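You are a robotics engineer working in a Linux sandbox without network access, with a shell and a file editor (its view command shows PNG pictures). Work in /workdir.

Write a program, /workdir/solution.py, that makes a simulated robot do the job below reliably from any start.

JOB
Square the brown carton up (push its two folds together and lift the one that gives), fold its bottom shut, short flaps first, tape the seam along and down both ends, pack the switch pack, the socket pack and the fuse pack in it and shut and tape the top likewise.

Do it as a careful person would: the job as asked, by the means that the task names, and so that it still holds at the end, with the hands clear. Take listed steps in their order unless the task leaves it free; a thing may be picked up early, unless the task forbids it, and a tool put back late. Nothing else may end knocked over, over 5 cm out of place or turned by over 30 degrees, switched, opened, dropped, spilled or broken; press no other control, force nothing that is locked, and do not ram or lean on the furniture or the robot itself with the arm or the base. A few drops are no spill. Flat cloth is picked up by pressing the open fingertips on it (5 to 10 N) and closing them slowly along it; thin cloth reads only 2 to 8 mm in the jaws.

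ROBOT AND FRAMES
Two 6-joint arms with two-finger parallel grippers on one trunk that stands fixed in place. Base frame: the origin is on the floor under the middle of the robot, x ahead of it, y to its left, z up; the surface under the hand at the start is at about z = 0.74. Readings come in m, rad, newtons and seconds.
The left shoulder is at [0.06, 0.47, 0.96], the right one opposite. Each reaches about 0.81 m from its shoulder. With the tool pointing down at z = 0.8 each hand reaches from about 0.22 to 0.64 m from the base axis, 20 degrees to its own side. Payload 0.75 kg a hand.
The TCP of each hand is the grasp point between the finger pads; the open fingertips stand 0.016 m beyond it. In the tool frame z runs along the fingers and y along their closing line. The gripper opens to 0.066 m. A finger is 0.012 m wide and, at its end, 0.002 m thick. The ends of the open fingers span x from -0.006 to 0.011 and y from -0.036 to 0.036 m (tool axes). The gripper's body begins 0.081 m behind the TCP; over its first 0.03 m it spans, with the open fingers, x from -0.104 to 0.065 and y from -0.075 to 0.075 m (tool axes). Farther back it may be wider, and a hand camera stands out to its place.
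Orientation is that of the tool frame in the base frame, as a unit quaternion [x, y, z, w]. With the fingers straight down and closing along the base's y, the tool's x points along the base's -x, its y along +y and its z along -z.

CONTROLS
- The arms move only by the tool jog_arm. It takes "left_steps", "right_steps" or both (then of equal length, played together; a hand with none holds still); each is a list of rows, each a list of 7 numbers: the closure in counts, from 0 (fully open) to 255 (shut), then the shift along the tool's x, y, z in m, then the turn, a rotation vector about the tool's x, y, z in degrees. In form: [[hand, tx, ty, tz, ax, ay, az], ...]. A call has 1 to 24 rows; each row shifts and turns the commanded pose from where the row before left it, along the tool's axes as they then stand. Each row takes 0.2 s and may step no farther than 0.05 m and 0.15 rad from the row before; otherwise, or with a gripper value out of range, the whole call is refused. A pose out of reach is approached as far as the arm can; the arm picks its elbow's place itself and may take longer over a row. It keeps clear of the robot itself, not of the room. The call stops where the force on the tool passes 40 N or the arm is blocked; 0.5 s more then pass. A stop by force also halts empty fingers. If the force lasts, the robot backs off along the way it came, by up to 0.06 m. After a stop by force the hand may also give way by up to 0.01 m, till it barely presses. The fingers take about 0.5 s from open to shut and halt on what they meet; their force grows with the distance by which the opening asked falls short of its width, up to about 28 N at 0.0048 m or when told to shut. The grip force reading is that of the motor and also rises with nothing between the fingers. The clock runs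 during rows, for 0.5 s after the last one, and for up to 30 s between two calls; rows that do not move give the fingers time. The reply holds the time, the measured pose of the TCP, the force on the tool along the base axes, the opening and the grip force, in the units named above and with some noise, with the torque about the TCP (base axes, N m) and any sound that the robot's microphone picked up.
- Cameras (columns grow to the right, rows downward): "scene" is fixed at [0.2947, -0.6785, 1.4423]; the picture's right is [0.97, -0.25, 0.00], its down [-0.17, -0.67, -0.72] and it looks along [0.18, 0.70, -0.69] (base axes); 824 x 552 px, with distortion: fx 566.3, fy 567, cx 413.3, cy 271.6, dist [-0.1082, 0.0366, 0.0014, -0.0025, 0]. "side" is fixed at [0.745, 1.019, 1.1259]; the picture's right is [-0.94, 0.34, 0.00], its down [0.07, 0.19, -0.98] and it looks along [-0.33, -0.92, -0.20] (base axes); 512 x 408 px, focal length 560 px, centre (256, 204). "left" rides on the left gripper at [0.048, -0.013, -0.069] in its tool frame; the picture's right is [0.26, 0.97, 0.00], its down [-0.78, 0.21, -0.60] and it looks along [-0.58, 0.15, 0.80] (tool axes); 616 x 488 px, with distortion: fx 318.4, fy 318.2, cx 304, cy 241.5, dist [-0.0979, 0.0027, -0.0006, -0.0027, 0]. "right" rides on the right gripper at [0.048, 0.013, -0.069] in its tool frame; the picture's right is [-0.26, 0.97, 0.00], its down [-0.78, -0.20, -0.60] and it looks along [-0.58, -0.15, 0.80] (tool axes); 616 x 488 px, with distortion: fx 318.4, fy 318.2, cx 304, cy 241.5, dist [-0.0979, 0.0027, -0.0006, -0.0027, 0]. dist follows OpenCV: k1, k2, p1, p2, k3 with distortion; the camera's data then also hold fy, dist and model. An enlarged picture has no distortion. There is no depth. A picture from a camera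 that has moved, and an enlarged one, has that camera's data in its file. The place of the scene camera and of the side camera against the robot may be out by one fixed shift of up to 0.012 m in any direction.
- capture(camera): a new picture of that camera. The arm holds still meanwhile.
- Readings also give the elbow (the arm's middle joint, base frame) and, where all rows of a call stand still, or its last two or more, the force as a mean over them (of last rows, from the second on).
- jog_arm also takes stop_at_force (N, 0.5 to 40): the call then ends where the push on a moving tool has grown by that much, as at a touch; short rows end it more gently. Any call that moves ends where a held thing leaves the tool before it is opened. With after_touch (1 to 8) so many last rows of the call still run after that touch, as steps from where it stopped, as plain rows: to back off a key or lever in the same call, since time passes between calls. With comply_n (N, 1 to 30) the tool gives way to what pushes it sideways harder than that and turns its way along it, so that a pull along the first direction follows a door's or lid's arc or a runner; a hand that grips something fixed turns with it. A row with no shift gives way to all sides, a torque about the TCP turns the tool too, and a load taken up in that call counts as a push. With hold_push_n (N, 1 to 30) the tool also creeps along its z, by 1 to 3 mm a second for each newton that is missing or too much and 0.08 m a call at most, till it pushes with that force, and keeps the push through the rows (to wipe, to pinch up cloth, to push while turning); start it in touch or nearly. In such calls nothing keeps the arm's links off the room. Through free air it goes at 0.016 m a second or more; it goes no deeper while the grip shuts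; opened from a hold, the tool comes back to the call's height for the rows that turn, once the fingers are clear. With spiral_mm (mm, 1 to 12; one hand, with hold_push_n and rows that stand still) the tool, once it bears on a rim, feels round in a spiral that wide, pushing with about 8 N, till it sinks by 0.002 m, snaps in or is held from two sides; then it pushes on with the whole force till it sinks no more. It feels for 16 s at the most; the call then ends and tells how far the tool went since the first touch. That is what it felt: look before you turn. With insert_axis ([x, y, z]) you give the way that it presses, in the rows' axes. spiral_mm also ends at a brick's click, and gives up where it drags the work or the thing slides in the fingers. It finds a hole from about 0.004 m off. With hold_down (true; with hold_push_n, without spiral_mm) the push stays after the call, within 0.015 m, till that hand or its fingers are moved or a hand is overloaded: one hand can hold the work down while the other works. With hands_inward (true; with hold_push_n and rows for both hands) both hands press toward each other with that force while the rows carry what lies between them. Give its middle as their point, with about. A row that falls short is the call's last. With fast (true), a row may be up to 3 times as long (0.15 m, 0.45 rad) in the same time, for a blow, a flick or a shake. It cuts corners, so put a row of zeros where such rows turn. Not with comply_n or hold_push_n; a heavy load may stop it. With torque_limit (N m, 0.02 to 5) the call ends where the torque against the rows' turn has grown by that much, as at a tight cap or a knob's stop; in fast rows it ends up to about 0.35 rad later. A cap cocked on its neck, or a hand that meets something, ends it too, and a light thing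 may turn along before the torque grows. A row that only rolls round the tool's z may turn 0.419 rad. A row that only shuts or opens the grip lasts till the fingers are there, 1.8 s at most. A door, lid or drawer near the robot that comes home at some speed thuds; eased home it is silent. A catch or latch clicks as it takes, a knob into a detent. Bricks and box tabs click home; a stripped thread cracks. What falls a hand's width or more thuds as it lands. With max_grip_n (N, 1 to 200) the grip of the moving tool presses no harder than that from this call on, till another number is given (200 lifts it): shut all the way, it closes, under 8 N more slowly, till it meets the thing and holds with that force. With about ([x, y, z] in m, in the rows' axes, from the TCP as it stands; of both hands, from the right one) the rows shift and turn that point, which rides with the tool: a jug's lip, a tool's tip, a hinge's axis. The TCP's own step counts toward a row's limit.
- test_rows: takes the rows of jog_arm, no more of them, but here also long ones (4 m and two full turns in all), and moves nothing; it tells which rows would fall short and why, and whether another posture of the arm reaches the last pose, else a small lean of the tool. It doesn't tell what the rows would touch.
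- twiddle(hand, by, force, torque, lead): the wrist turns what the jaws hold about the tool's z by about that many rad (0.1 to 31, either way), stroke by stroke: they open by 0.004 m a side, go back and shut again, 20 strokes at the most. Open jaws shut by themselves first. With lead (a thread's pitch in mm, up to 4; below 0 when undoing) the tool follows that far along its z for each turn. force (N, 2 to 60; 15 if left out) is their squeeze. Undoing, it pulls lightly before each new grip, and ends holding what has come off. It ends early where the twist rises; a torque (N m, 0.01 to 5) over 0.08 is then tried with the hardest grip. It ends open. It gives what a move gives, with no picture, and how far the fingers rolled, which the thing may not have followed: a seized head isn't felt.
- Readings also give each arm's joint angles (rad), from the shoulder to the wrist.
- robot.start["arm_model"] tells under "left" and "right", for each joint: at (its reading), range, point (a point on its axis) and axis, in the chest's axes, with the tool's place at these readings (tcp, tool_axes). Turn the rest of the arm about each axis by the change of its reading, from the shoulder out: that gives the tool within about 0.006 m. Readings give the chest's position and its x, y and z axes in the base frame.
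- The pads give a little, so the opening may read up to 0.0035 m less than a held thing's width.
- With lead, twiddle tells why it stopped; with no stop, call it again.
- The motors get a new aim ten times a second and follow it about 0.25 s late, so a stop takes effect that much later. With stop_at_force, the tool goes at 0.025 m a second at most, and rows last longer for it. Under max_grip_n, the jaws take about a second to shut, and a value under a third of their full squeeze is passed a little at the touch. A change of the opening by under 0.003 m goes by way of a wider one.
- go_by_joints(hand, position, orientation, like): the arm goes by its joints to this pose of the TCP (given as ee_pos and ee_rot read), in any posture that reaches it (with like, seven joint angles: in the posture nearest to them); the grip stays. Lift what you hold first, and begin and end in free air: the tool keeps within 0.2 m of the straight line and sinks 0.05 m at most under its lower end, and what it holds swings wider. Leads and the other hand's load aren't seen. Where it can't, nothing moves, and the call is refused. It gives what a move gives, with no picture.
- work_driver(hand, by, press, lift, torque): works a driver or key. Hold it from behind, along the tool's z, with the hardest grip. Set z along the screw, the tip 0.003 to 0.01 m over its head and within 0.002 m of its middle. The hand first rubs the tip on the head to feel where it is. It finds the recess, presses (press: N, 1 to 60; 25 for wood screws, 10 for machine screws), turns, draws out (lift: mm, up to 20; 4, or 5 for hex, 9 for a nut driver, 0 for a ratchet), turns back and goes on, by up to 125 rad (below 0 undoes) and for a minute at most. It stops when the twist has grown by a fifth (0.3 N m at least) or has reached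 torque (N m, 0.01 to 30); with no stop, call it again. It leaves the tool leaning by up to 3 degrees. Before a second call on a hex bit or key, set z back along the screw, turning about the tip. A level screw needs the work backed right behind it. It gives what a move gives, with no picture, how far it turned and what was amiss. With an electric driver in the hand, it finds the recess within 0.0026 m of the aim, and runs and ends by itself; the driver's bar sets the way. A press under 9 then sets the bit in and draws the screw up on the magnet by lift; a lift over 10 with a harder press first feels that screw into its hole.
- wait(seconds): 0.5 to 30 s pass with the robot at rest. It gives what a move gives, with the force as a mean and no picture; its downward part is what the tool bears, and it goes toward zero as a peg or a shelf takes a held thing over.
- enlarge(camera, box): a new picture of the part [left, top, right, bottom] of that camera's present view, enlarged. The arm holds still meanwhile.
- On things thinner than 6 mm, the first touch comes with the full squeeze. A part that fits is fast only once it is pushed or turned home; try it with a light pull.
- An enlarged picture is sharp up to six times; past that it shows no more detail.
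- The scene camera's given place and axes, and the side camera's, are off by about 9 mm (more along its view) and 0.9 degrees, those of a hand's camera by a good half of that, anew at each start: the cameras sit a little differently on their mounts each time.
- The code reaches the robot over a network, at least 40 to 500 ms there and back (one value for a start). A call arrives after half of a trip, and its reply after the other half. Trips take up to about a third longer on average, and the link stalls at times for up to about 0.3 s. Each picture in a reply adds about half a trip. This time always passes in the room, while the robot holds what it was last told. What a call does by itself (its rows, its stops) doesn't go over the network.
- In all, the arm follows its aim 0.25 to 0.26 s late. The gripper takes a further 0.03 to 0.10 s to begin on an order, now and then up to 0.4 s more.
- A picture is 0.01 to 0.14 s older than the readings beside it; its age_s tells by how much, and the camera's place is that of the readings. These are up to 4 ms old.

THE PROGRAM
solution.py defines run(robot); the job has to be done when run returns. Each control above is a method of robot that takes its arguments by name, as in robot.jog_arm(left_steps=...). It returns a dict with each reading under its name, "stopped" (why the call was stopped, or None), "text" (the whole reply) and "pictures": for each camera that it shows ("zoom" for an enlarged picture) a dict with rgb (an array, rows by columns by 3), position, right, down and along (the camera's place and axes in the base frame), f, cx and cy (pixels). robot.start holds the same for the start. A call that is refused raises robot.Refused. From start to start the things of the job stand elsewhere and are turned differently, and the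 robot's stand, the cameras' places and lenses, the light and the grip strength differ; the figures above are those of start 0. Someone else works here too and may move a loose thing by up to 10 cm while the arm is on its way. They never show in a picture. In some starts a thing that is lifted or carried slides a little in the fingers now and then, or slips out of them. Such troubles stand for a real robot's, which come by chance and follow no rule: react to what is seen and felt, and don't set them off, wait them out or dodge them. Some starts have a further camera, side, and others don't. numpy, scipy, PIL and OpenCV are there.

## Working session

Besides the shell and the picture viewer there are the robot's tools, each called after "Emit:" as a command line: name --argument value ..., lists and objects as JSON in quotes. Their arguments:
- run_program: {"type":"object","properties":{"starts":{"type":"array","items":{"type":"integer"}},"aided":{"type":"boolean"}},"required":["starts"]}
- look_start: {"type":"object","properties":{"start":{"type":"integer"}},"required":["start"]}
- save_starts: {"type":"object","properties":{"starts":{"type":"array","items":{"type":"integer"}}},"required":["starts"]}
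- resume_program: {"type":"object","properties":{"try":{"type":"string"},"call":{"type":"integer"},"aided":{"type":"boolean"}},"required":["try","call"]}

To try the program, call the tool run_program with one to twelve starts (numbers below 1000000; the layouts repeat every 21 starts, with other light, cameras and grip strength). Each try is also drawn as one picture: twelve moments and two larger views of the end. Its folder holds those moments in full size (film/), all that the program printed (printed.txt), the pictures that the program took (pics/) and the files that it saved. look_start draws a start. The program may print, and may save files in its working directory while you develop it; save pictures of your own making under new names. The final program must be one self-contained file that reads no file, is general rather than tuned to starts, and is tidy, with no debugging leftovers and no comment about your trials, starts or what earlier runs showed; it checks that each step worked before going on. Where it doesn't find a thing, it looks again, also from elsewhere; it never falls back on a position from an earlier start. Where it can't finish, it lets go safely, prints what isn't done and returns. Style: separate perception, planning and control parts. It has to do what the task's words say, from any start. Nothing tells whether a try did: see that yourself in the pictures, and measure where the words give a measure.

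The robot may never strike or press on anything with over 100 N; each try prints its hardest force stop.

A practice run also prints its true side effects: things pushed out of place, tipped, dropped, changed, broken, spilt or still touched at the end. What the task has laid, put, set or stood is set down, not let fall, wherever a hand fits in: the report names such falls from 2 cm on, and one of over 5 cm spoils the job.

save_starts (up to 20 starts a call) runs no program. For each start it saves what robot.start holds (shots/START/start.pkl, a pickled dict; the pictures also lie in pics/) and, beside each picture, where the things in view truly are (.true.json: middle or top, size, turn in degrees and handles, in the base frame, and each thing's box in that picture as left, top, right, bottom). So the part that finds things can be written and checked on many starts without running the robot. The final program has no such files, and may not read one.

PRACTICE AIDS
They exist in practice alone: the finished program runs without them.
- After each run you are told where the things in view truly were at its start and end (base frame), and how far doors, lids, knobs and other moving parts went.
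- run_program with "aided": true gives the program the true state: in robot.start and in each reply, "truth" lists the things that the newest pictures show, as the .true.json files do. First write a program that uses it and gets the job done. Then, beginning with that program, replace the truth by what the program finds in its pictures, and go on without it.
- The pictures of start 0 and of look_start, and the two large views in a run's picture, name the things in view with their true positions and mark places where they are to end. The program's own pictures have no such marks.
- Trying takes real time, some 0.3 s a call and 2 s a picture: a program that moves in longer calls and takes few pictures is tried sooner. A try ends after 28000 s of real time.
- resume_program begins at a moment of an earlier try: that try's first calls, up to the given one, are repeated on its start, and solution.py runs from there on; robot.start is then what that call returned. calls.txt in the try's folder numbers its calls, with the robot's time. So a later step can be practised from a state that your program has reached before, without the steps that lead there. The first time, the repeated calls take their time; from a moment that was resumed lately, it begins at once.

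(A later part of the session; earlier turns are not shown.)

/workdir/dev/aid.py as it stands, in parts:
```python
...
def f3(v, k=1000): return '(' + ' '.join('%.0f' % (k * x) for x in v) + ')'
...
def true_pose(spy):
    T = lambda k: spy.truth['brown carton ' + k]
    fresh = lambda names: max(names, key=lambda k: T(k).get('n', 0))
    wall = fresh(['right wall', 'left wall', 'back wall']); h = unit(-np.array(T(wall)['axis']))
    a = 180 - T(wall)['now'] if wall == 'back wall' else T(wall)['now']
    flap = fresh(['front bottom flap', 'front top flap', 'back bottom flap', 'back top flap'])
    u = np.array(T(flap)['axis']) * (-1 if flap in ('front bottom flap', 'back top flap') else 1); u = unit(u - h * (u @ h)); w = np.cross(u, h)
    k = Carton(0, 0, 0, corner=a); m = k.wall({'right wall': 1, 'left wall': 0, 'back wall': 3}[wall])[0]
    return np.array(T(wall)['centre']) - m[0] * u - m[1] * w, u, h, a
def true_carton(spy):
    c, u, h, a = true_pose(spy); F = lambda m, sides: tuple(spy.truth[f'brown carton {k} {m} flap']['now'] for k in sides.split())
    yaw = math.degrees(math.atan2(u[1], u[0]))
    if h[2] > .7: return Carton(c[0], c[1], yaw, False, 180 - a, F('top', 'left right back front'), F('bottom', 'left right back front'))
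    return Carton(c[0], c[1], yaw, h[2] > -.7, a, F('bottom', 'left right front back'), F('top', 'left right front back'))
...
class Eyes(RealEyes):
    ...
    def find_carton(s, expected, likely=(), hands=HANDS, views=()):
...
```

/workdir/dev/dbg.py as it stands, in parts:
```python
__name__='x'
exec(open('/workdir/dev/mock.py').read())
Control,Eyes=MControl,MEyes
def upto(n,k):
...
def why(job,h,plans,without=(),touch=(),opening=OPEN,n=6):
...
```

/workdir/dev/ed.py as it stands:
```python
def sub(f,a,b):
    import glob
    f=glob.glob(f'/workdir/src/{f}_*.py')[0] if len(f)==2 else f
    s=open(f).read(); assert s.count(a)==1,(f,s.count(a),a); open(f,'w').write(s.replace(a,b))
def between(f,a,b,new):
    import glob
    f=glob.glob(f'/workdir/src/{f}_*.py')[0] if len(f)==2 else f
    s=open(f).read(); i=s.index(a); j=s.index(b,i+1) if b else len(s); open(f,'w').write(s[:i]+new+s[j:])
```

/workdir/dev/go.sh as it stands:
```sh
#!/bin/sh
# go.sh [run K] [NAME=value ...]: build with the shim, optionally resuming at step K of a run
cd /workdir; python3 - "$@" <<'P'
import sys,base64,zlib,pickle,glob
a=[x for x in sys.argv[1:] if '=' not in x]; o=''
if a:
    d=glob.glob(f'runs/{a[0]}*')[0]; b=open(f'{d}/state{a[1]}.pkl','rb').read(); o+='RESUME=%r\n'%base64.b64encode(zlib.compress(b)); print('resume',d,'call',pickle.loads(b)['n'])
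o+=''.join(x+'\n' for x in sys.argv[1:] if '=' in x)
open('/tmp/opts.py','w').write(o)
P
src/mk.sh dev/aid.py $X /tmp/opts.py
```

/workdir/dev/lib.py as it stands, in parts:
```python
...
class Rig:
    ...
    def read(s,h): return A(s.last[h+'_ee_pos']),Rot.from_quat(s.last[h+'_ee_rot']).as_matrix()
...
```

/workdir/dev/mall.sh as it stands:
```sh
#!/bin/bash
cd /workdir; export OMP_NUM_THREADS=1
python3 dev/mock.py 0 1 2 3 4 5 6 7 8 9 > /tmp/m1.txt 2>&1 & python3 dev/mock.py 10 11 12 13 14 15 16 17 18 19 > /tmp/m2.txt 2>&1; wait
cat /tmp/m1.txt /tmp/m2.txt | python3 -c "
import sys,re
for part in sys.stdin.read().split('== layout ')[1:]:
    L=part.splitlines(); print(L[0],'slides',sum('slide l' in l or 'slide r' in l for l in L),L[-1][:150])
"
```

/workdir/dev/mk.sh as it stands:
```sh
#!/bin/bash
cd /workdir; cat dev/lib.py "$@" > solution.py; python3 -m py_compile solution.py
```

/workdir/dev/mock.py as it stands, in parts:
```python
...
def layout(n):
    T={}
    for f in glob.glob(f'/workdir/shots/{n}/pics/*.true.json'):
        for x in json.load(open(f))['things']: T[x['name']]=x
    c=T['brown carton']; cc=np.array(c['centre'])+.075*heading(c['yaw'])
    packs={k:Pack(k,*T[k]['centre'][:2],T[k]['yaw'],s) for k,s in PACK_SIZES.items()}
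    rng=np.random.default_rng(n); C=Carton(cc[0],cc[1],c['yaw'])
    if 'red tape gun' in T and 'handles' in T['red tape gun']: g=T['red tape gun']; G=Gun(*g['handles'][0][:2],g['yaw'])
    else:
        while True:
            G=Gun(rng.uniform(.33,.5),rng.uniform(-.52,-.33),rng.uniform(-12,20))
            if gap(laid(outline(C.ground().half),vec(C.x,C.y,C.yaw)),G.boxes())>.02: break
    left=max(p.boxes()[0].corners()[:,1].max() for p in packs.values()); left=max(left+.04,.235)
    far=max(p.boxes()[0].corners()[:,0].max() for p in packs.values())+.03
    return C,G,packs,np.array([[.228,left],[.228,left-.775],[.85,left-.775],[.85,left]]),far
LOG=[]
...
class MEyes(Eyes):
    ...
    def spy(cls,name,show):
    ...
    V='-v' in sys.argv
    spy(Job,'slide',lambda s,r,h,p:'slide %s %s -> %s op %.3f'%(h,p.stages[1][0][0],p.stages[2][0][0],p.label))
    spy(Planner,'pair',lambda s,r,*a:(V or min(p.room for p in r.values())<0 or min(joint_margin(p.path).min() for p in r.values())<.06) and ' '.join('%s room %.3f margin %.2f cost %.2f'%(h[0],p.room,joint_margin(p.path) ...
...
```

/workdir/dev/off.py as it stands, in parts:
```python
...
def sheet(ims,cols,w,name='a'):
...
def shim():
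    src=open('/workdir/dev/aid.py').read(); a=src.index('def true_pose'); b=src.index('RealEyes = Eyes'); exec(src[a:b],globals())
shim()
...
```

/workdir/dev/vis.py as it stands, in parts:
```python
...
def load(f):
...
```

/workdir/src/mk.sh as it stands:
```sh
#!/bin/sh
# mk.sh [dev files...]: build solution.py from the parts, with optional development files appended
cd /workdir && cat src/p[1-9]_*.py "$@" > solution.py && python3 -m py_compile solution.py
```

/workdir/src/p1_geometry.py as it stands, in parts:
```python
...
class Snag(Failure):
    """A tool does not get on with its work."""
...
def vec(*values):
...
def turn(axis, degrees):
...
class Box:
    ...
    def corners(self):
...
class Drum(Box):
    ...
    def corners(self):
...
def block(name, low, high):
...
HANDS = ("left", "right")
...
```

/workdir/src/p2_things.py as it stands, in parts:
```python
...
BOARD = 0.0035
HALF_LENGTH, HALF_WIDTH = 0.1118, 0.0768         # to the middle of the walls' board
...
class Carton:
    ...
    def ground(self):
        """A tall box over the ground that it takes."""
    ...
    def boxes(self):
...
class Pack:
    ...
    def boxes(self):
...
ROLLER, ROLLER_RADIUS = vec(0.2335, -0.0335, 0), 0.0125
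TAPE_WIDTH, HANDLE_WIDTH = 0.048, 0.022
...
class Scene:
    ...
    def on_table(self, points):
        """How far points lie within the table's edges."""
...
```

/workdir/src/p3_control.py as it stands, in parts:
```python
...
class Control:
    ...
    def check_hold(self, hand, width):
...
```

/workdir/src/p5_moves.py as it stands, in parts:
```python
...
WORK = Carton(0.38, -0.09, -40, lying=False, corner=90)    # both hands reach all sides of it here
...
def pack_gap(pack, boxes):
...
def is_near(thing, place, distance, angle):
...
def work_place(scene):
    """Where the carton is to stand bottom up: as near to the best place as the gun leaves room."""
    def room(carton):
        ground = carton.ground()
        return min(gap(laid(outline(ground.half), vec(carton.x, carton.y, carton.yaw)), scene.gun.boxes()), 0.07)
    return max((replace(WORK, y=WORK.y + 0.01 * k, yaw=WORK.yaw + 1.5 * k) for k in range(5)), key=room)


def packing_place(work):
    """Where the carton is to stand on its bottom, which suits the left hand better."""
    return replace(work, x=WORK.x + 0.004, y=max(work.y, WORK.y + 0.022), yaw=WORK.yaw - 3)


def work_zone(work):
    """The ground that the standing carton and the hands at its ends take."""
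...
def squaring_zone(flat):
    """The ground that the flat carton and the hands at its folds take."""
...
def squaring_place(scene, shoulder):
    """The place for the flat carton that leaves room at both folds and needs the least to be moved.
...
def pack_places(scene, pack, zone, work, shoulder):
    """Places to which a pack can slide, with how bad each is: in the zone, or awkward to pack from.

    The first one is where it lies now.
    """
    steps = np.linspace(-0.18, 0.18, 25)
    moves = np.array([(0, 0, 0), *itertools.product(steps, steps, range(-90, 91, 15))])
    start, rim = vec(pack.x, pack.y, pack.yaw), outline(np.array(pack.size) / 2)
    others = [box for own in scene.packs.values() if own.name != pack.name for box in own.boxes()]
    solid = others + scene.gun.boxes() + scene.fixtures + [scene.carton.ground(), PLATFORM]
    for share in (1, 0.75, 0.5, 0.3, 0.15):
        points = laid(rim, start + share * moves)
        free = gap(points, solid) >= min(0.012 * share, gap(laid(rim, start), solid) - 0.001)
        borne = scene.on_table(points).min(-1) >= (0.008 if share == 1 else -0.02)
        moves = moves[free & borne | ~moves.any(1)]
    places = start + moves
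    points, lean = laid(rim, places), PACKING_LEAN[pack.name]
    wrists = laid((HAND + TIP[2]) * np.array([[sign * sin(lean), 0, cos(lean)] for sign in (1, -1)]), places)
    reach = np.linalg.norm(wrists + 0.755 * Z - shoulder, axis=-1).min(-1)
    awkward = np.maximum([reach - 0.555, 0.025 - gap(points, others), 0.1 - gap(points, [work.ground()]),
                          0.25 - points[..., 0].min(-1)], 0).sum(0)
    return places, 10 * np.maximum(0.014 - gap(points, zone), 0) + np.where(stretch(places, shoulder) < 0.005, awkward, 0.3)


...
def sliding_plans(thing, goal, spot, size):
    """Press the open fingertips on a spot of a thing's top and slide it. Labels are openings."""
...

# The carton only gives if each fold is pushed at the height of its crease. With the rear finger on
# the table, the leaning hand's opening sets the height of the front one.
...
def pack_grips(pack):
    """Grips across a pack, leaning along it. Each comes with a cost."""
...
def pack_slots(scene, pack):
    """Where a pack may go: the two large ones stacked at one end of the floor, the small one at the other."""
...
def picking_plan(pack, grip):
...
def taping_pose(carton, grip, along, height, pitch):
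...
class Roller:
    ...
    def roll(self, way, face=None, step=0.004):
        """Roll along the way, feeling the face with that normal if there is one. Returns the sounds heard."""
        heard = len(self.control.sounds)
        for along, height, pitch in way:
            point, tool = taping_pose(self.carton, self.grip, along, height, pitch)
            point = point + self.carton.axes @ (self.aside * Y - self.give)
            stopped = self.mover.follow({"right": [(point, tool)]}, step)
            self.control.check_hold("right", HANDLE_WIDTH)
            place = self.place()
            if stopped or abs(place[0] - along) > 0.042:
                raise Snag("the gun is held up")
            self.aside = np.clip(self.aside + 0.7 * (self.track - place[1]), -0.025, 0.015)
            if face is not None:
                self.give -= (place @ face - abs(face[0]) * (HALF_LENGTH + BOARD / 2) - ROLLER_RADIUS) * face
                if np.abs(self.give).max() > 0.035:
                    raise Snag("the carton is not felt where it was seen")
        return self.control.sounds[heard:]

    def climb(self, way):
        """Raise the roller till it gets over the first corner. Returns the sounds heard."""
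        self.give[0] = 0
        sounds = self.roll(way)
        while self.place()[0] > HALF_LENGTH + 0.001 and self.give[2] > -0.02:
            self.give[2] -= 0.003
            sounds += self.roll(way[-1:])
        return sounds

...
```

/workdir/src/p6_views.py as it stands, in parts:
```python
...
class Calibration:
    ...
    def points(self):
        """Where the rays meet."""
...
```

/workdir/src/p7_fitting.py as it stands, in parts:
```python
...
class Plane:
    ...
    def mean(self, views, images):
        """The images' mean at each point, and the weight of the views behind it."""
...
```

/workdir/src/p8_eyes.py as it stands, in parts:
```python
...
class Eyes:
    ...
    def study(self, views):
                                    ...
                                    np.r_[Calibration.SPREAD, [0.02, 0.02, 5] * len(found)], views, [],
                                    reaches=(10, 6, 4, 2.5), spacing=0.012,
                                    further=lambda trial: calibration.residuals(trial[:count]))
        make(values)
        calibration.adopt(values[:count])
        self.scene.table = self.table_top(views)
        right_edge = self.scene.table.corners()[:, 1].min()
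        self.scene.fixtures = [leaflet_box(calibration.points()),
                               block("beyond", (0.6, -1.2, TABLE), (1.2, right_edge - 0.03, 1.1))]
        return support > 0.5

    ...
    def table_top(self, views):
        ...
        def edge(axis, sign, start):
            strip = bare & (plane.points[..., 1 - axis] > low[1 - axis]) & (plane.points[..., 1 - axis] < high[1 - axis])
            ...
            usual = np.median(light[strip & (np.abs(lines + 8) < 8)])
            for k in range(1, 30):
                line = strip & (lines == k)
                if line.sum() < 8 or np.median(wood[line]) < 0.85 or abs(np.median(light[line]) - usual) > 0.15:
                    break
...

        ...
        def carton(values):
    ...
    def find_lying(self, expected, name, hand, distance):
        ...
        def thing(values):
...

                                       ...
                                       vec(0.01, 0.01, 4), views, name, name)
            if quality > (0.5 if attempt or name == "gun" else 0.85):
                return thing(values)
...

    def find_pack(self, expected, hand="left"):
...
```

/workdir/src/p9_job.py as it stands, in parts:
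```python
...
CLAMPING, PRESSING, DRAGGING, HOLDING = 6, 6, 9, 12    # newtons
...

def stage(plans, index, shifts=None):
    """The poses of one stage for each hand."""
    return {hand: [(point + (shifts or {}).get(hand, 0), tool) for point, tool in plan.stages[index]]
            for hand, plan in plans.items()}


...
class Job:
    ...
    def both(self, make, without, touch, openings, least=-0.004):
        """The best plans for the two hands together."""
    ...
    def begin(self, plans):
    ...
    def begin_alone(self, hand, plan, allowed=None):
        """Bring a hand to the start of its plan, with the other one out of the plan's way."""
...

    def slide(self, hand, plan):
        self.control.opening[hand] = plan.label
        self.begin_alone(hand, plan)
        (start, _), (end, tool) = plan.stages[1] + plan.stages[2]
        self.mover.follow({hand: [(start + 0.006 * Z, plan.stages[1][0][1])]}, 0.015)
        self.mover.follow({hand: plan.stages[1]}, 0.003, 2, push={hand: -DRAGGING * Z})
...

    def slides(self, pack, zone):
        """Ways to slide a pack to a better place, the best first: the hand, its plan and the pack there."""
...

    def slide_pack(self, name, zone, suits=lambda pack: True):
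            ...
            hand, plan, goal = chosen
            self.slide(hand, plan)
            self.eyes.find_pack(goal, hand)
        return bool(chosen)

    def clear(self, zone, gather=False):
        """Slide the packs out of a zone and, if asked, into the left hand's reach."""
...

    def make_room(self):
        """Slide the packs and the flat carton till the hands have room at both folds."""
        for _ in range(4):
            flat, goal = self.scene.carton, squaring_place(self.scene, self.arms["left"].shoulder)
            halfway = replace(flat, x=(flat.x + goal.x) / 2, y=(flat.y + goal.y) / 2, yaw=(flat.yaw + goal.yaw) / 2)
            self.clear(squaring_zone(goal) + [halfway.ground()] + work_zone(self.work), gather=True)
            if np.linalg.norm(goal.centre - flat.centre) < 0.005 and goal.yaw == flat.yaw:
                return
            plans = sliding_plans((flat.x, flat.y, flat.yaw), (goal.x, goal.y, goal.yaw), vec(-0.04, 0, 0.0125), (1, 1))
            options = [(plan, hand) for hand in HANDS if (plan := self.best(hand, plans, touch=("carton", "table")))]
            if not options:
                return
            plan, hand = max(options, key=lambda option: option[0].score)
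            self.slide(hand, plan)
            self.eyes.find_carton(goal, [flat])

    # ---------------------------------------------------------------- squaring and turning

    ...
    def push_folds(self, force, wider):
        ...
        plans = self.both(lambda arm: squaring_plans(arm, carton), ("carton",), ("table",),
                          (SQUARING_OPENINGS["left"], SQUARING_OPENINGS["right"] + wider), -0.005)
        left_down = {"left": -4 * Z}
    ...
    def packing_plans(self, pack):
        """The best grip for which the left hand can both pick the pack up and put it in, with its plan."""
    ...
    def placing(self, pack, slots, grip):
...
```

View /workdir/v/a.png

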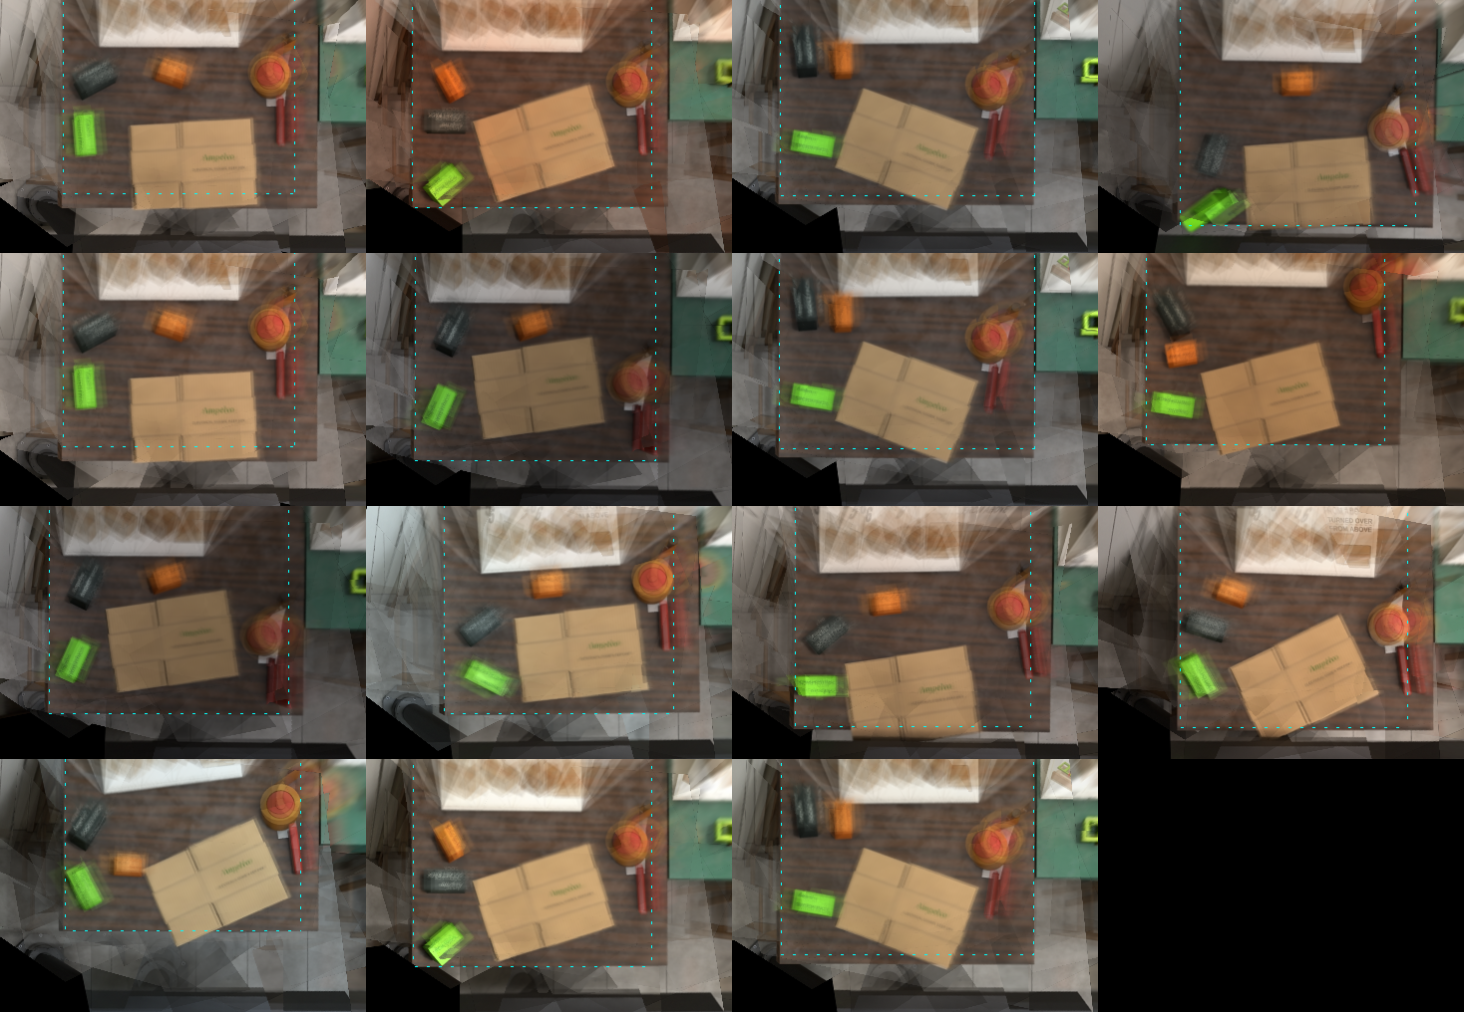

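```bash
cd /workdir && cat > /tmp/e.py <<'E'
exec(open('/workdir/dev/ed.py').read())
sub('p8','for k in range(1, 30):','for k in range(1, 70):')
sub('p8','np.median(wood[line]) < 0.85','np.percentile(wood[line], 65) < 0.85')
sub('p8','right_edge - 0.03, 1.1))]','right_edge - 0.06, 1.1))]')
# work place keeps on the table
sub('p5','''    """Where the carton is to stand bottom up: as near to the best place as the gun leaves room."""''','''    """Where the carton is to stand bottom up: as near to the best place as the table's edge and the gun allow."""''')
sub('p5','''    return max((replace(WORK, y=WORK.y + 0.01 * k, yaw=WORK.yaw + 1.5 * k) for k in range(5)), key=room)''','''
    x = max(WORK.x, scene.table.corners()[:, 0].min() + 0.095)
    return max((replace(WORK, x=x, y=WORK.y + 0.01 * k, yaw=WORK.yaw + 1.5 * k) for k in range(5)), key=room)''')
sub('p5','''    return replace(work, x=WORK.x + 0.004, y=max(work.y, WORK.y + 0.022), yaw=WORK.yaw - 3)''','''    ahead = max(0.004, work.x - WORK.x - 0.02)
    return replace(work, x=WORK.x + ahead, y=max(work.y, WORK.y + 0.02 + ahead / 2), yaw=WORK.yaw - 3)''')
# two hands slide the carton
between('p9','    def slide(self, hand, plan):','    def slides(','''    def slide(self, plans):
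        """Press on a thing from the hands' places above it, slide it and lift off."""
        follow, down = self.mover.follow, -DRAGGING / len(plans) ** 0.5 * Z
        ways = {hand: plan.stages[2][0][0] - plan.stages[1][0][0] for hand, plan in plans.items()}
        follow(stage(plans, 1, 0.006 * Z), 0.015)
        follow(stage(plans, 1), 0.003, 2, push=dict.fromkeys(plans, down))
        follow(stage(plans, 2), 0.008, 1, push={hand: down - 0.35 * down[2] * way / max(np.linalg.norm(way), 0.02)
                                                for hand, way in ways.items()})
        follow(stage(plans, 2), push=dict.fromkeys(plans, down / 3))
        follow(stage(plans, 3), 0.008)

''')
sub('p9','''def stage(plans, index, shifts=None):
    """The poses of one stage for each hand."""
    return {hand: [(point + (shifts or {}).get(hand, 0), tool) for point, tool in plan.stages[index]]
            for hand, plan in plans.items()}''','''def stage(plans, index, shift=0):
    """The poses of one stage for each hand."""
    return {hand: [(point + shift, tool) for point, tool in plan.stages[index]] for hand, plan in plans.items()}''')
sub('p9','''            self.slide(hand, plan)
            self.eyes.find_pack(goal, hand)''','''            self.control.opening[hand] = plan.label
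            self.begin_alone(hand, plan)
            self.slide({hand: plan})
            self.eyes.find_pack(goal, hand)''')
between('p9','    def make_room(self):','    # ---------------------------------------------------------------- squaring and','''    def make_room(self):
        """Slide the packs and the flat carton till the hands have room at both folds."""
        for attempt in range(4):
            flat = self.scene.carton
            goal = squaring_place(self.scene, self.arms["left"].shoulder) if attempt < 3 else flat
            halfway = replace(flat, x=(flat.x + goal.x) / 2, y=(flat.y + goal.y) / 2, yaw=(flat.yaw + goal.yaw) / 2)
            self.clear(squaring_zone(goal) + [halfway.ground()] + work_zone(self.work), gather=True)
            if is_near(flat, goal, 0.005, 1):
                return
            plans = self.both(lambda arm: shoving_plans(arm, flat, goal), (), ("carton", "table"), (0.03, 0.03))
            self.begin(plans)
            self.slide(plans)
            self.eyes.find_carton(goal, [flat])

''')
sub('p5','''# The carton only gives if each fold''','''def shoving_plans(arm, flat, goal):
    """Two hands slide the flat carton, each by its own half, so that it follows their turn."""
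    spot = vec(-0.1, 0, 0.0095) if arm.hand == "left" else vec(0.1, 0, 0.011)
    return sliding_plans((flat.x, flat.y, flat.yaw), (goal.x, goal.y, goal.yaw), spot, (1, 1))


# The carton only gives if each fold''')
between('p5','''        """Roll along the way, feeling''','    def climb(','''        """Roll along the way, pressing on the face with that normal if there is one. Returns the sounds heard."""
        heard = len(self.control.sounds)
        for goal in way:
            for _ in range(5):
                place = self.go(*goal, step)
                if face is None or self.feel(place, face) < 0.0035:
                    break
        return self.control.sounds[heard:]

    def go(self, along, height, pitch, step):
        """Tell the roller to a place. Returns where it has got to."""
        point, tool = taping_pose(self.carton, self.grip, along, height, pitch)
        stopped = self.mover.follow({"right": [(point + self.carton.axes @ (self.aside * Y - self.give), tool)]}, step)
        self.control.check_hold("right", HANDLE_WIDTH)
        place = self.place()
        if stopped or abs(place[0] - along) > 0.042:
            raise Snag("the gun is held up")
        self.aside = np.clip(self.aside + 0.7 * (self.track - place[1]), -0.025, 0.015)
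        return place

    def feel(self, place, face):
        """Note that the roller, which seems to be at the place, lies on the face. Returns how far the gun gave."""
        gave = abs(face[0]) * (HALF_LENGTH + BOARD / 2) + ROLLER_RADIUS - place @ face
        self.give += gave * face
        if np.abs(self.give).max() > 0.042:
            raise Snag("the carton is not felt where it was seen")
        return gave

''')
# a pack is not sought on the gun
sub('p8','''            if quality > (0.5 if attempt or name == "gun" else 0.85):''','''            if name != "gun" and pack_gap(thing(values), self.scene.gun.boxes()) < -0.01:
                score = quality = 0
            if quality > (0.5 if attempt or name == "gun" else 0.85):''')
sub('/workdir/dev/mock.py','''np.array([[.228,left],[.228,left-.775],[.85,left-.775],[.85,left]]),far''','''block('table',({0:.19,1:.19,2:.345,6:.26,11:.245,12:.2,13:.19,14:.29,16:.18,18:.284,19:.24}.get(n,.235),left-.76,-1),(1,left,2)),far''')
sub('/workdir/dev/mock.py','''left=max(left+.04,.235)''','''left={0:.229,1:.175,2:.223,3:.272,4:.28,9:.186,11:.275,16:.175,18:.274,19:.231}.get(n,left+.025)''')
sub('/workdir/dev/mock.py','''    c=T['brown carton']; cc''','''    for f in glob.glob('/workdir/runs/*/state1.pkl'):
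        if int(f.split('start')[1].split('/')[0])%21==n: T.update({k:v for k,v in pickle.load(open(f,'rb'))['truth'].items() if 'gun' in k})
    c=T['brown carton']; cc''')
sub('/workdir/dev/aid.py','''T = lambda k: spy.truth['brown carton ' + k]''','''T = lambda k: spy.truth.get('brown carton ' + k, {'n': -1})''')
sub('/workdir/dev/aid.py','''spy.truth[f'brown carton {k} {m} flap']['now']''','''spy.truth.get(f'brown carton {k} {m} flap', {}).get('now', 0)''')
E
python3 /tmp/e.py; grep -n "stage(.*,.*,.*{" src/p9_job.py; OMP_NUM_THREADS=1 python3 dev/tb.py; dev/mall.sh
```

```text
88:        follow(stage(plans, 2), 0.008, 1, push={hand: down - 0.35 * down[2] * way / max(np.linalg.norm(way), 0.02)
060_start19 [ 0.235 -0.466] 0.231 width 0.697
060_start4 [ 0.237 -0.439] 0.282 width 0.721
063_start11 [ 0.246 -0.489] 0.275 width 0.764
063_start16 [ 0.183 -0.54 ] 0.175 width 0.715
063_start19 [ 0.235 -0.466] 0.231 width 0.697
063_start3 [ 0.236 -0.449] 0.272 width 0.721
073_start11 [ 0.246 -0.489] 0.278 width 0.767
073_start18 [ 0.284 -0.487] 0.274 width 0.761
073_start3 [ 0.232 -0.449] 0.271 width 0.720
073_start9 [ 0.237 -0.505] 0.186 width 0.691
074_start21 [ 0.196 -0.479] 0.229 width 0.708
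074_start22 [ 0.195 -0.51 ] 0.175 width 0.685
074_start23 [ 0.345 -0.484] 0.223 width 0.707
074_start25 [ 0.236 -0.441] 0.279 width 0.720
074_start32 [ 0.245 -0.486] 0.273 width 0.759
0 slides 0 TypeError: <lambda>() missing 1 required positional argument: 'p'
10 slides 0 TypeError: <lambda>() missing 1 required positional argument: 'p'
```

```bash
cd /workdir && cat > /tmp/e.py <<'E'
exec(open('/workdir/dev/ed.py').read())
sub('p8','right_edge - 0.06, 1.1))]','right_edge - 0.09, 1.1))]')
sub('p9','''SQUARING_OPENINGS["right"] + wider), -0.005)''','''SQUARING_OPENINGS["right"] + wider), -0.014)''')
sub('/workdir/dev/mock.py','''lambda s,r,h,p:'slide %s %s -> %s op %.3f'%(h,p.stages[1][0][0],p.stages[2][0][0],p.label))''','''lambda s,r,P:' '.join('slide %s %s -> %s op %.3f'%(h,p.stages[1][0][0],p.stages[2][0][0],p.label) for h,p in P.items()))''')
E
python3 /tmp/e.py; dev/mall.sh; grep -h "push_folds\|make_room\|== layout" /tmp/m1.txt /tmp/m2.txt | grep -B1 "push_folds\|make_room"
```

```text
0 slides 2 ok 18s calls 353 pics 50 robot 853s
1 slides 6 ok 22s calls 385 pics 56 robot 908s
2 slides 1 FAILED square the carton up the hands cannot both reach their places ['<module>', 'square', 'make_room', 'both', 'g', 'pair']
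3 slides 4 ok 18s calls 365 pics 53 robot 862s
4 slides 3 ok 18s calls 358 pics 53 robot 837s
5 slides 1 ok 20s calls 345 pics 49 robot 839s
6 slides 4 ok 19s calls 367 pics 54 robot 859s
7 slides 2 ok 17s calls 348 pics 51 robot 833s
8 slides 2 ok 24s calls 359 pics 51 robot 853s
9 slides 5 ok 19s calls 376 pics 54 robot 894s
10 slides 6 FAILED pack the switch pack the switch pack is not in the carton ['<module>', '<lambda>', 'pack']
11 slides 3 ok 17s calls 360 pics 51 robot 846s
12 slides 3 ok 19s calls 359 pics 53 robot 841s
13 slides 4 ok 23s calls 367 pics 53 robot 870s
14 slides 4 ok 18s calls 367 pics 52 robot 874s
15 slides 3 FAILED pack the switch pack the switch pack is not in the carton ['<module>', '<lambda>', 'pack']
16 slides 7 ok 21s calls 386 pics 57 robot 894s
17 slides 3 ok 20s calls 353 pics 52 robot 824s
18 slides 1 ok 20s calls 343 pics 48 robot 823s
19 slides 1 ok 14s calls 346 pics 48 robot 829s
== layout 2
FAILED square the carton up the hands cannot both reach their places ['<module>', 'square', 'make_room', 'both', 'g', 'pair']
--
== layout 10
    l room 0.043 margin 0.05 cost 0.36 r room 0.081 margin 0.44 cost 0.00 make_room
```

```bash
cd /workdir && for n in 2 10 15 1; do cat /tmp/m1.txt /tmp/m2.txt | awk "/== layout $n\$/{p=1;print;next} /== layout/{p=0} p" | grep -v "held still" | cut -c1-150; done; cat > /tmp/a.py <<'E'
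exec(open('/workdir/dev/dbg.py').read())
job=upto(2,1); S=job.scene; c=S.carton; g=squaring_place(S,job.arms['left'].shoulder); print(c,g)
for h in HANDS: why(job,h,shoving_plans(job.arms[h],c,g),(),('table','carton'),.03,3)
for n in (10,15):
    job=upto(n,7); S=job.scene; print(n,S.table.corners().max(0),[(f3(p.centre),round(p.yaw)) for p in S.packs.values()],S.carton, S.gun)
E
OMP_NUM_THREADS=1 python3 /tmp/a.py
```

```text
== layout 2
    slide left [0.525 0.036 0.777] -> [0.54  0.096 0.777] op 0.066
FAILED square the carton up the hands cannot both reach their places ['<module>', 'square', 'make_room', 'both', 'g', 'pair']
== layout 10
    slide left [0.423 0.083 0.781] -> [0.498 0.008 0.781] op 0.066
    slide left [0.498 0.008 0.782] -> [0.573 0.008 0.782] op 0.066
    slide left [0.573 0.008 0.782] -> [0.573 0.008 0.782] op 0.066
    slide left [0.312 0.076 0.774] -> [0.312 0.121 0.774] op 0.066
    l room 0.043 margin 0.05 cost 0.36 r room 0.081 margin 0.44 cost 0.00 make_room
    slide left [ 0.425 -0.138  0.753] -> [ 0.407 -0.124  0.753] op 0.066 slide right [ 0.367 -0.329  0.751] -> [ 0.386 -0.323  0.751] op 0.066
    slide left [0.312 0.121 0.774] -> [0.402 0.106 0.774] op 0.066
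    l room -0.005 margin 0.46 cost 0.00 r room -0.005 margin 0.29 cost 0.00 swing
FAILED pack the switch pack the switch pack is not in the carton ['<module>', '<lambda>', 'pack']
== layout 15
    slide left [0.6   0.036 0.782] -> [0.57  0.081 0.782] op 0.066
    slide left [0.343 0.049 0.774] -> [0.313 0.109 0.774] op 0.066
    slide left [ 0.372 -0.126  0.753] -> [ 0.357 -0.116  0.753] op 0.066 slide right [ 0.382 -0.326  0.751] -> [ 0.336 -0.315  0.751] op 0.066
    l room -0.005 margin 0.46 cost 0.00 r room -0.005 margin 0.29 cost 0.00 swing
FAILED pack the switch pack the switch pack is not in the carton ['<module>', '<lambda>', 'pack']
== layout 1
    slide left [0.589 0.018 0.778] -> [0.589 0.123 0.778] op 0.066
    slide left [0.492 0.094 0.778] -> [0.492 0.109 0.778] op 0.066
    slide left [0.352 0.118 0.774] -> [0.277 0.133 0.774] op 0.066
    slide left [ 0.295 -0.105  0.751] -> [ 0.359 -0.035  0.751] op 0.066 slide right [ 0.383 -0.284  0.751] -> [ 0.338 -0.234  0.751] op 0.066
    l room -0.005 margin 0.46 cost 0.00 r room -0.005 margin 0.29 cost 0.00 swing
    slide left [0.277 0.133 0.776] -> [0.307 0.133 0.776] op 0.066
    slide left [0.589 0.123 0.776] -> [0.529 0.123 0.776] op 0.066
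    l room 0.018 margin 0.24 cost 0.20 r room -0.002 margin 0.24 cost 0.20 tuck
ok 22s calls 385 pics 56 robot 908s
Carton(x=np.float64(0.477505248230685), y=np.float64(-0.22851590932319507), yaw=-66.0, lying=True, corner=2.0, upper=(0.0, 0.0, 0.0, 0.0), lower=(0.0, 0.0, 0.0, 0.0)) Carton(x=np.float64(0.447505248230685), y=np.float64(-0.22851590932319507), yaw=np.float64(-88.0), lying=True, corner=2.0, upper=(0.0, 0.0, 0.0, 0.0), lower=(0.0, 0.0, 0.0, 0.0))
left m -0.08 (13, False, np.int64(3), 11) [ 1.094  1.301  0.448 -0.359  0.85   0.629] gap 0.039 carton upper flap 0 3
left m -0.20 (42, False, np.int64(7), 11) [0.892 1.376 0.304 0.438 0.982 2.341] gap 0.046 fuse pack 7
left m -0.20 (42, True, np.int64(7), 11) [ 0.892  1.376  0.304 -2.703 -0.982 -0.801] gap 0.046 fuse pack 7
right m 0.53 (49, False, np.int64(3), 11) [ 0.567  0.657  1.802 -1.01   0.702 -1.141] gap 0.039 carton upper flap 3 3
right m 0.53 (49, True, np.int64(3), 11) [ 0.567  0.657  1.802  2.131 -0.702  2.001] gap 0.039 carton upper flap 3 3
right m 0.52 (13, True, np.int64(3), 11) [ 0.56   0.654  1.797  2.137 -0.702 -1.155] gap 0.036 carton wall 3 3
10 [1.    0.171 2.   ] [('(402 106 757)', -213), ('(573 8 759)', 166), ('(536 95 757)', -155)] Carton(x=np.float64(0.384), y=np.float64(-0.06799999999999999), yaw=np.float64(-43.0), lying=False, corner=90.0, upper=(np.float64(-60.0), np.float64(-60.0), np.float64(-18.0), np.float64(-18.0)), lower=(90.0, 90.0, 90.0, 90.0)) Gun(x=np.float64(0.4925202906369258), y=np.float64(-0.4805404560849621), yaw=np.float64(14.510236328784984))
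15 [1.    0.161 2.   ] [('(313 109 757)', -171), ('(570 81 759)', -9), ('(458 89 757)', -103)] Carton(x=np.float64(0.384), y=np.float64(-0.06799999999999999), yaw=np.float64(-43.0), lying=False, corner=90.0, upper=(np.float64(-60.0), np.float64(-60.0), np.float64(-18.0), np.float64(-18.0)), lower=(90.0, 90.0, 90.0, 90.0)) Gun(x=np.float64(0.415), y=np.float64(-0.508), yaw=np.float64(12.0))
```

```bash
cd /workdir && cat > /tmp/e.py <<'E'
exec(open('/workdir/dev/ed.py').read())
sub('/workdir/dev/mock.py','19:.231}','19:.231,5:.265,6:.345,7:.3,8:.215,10:.2,12:.32,13:.22,14:.21,15:.16,17:.34}')
sub('p5','''        borne = scene.on_table(points).min(-1) >= (0.008 if share == 1 else -0.02)''','''        borne = (scene.on_table(points).min(-1) >= -0.02) & ((scene.on_table(points.mean(-2)) >= 0.034) | (share < 1))''')
sub('p5','''    spot = vec(-0.1, 0, 0.0095) if arm.hand == "left" else vec(0.1, 0, 0.011)''','''    spot = vec(-0.135, 0, 0.0085) if arm.hand == "left" else vec(0.08, 0, 0.011)''')
E
python3 /tmp/e.py; cat >> dev/dbg.py <<'E'
def plot(scenes,name='a',extra=None):
    ims=[]
    for i,S in enumerate(scenes):
        im=np.full((300,400,3),255,np.uint8); px=lambda p:np.int32(np.c_[(.42-p[:,1]),(.87-p[:,0])]/.0025)
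        cv2.fillConvexPoly(im,cv2.convexHull(px(S.table.corners())),(220,220,220))
        for b in S.boxes(('leaflet','beyond')):
            col={'sw':(0,200,0),'so':(0,0,0),'fu':(255,140,0),'gu':(255,0,0),'ca':(150,100,50)}.get(b.name[:2],(100,100,100)); cv2.polylines(im,[cv2.convexHull(px(b.corners()))],True,col)
        if extra: cv2.putText(im,str(extra[i]),(5,20),0,.6,(0,0,255),1)
        ims.append(im)
    sheet(ims,min(4,len(ims)),400,name)
E
cat > /tmp/a.py <<'E'
exec(open('/workdir/dev/dbg.py').read())
SS=[]
for n in (10,15,1,2):
    job=upto(n,7); S=job.scene; SS.append(S); p=S.packs['switch pack']; print(n,bool(job.packing_plans(p)))
    if not job.packing_plans(p):
        G=[g for g,_ in pack_grips(p) if job.placing(p,pack_slots(S,p),g)]; print(len(G))
        why(job,'left',[picking_plan(p,g) for g in G],(p.name,),('table',),n=4)
plot(SS)
E
OMP_NUM_THREADS=1 python3 /tmp/a.py | grep -v "held still"
```

```text
10 True
15 True
1 True
2 True
```

View /workdir/v/a.png

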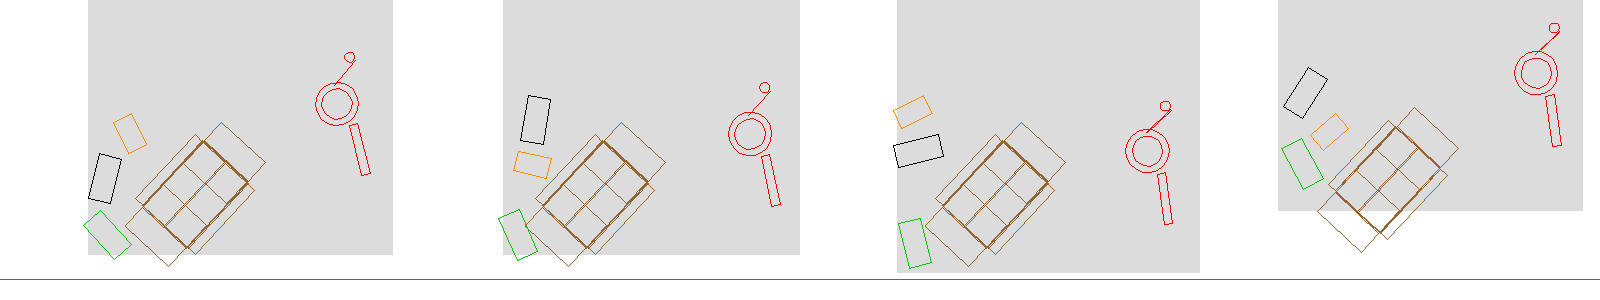

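```bash
cd /workdir && dev/mall.sh; dev/go.sh TRUST=True
```

```text
0 slides 2 ok 18s calls 353 pics 50 robot 854s
1 slides 5 ok 19s calls 373 pics 54 robot 876s
2 slides 2 ok 22s calls 375 pics 54 robot 895s
3 slides 4 ok 18s calls 365 pics 53 robot 861s
4 slides 3 ok 18s calls 361 pics 53 robot 846s
5 slides 1 ok 20s calls 345 pics 49 robot 839s
6 slides 4 ok 18s calls 366 pics 54 robot 857s
7 slides 2 ok 17s calls 348 pics 51 robot 831s
8 slides 2 ok 22s calls 358 pics 51 robot 852s
9 slides 5 ok 19s calls 374 pics 54 robot 885s
10 slides 4 ok 19s calls 364 pics 53 robot 858s
11 slides 3 ok 17s calls 360 pics 51 robot 847s
12 slides 3 ok 19s calls 359 pics 53 robot 841s
13 slides 4 ok 22s calls 368 pics 53 robot 875s
14 slides 4 ok 17s calls 366 pics 52 robot 865s
15 slides 3 ok 16s calls 357 pics 51 robot 844s
16 slides 6 ok 21s calls 382 pics 56 robot 895s
17 slides 3 ok 18s calls 356 pics 52 robot 828s
18 slides 1 ok 18s calls 343 pics 48 robot 823s
19 slides 1 ok 15s calls 346 pics 48 robot 829s
```

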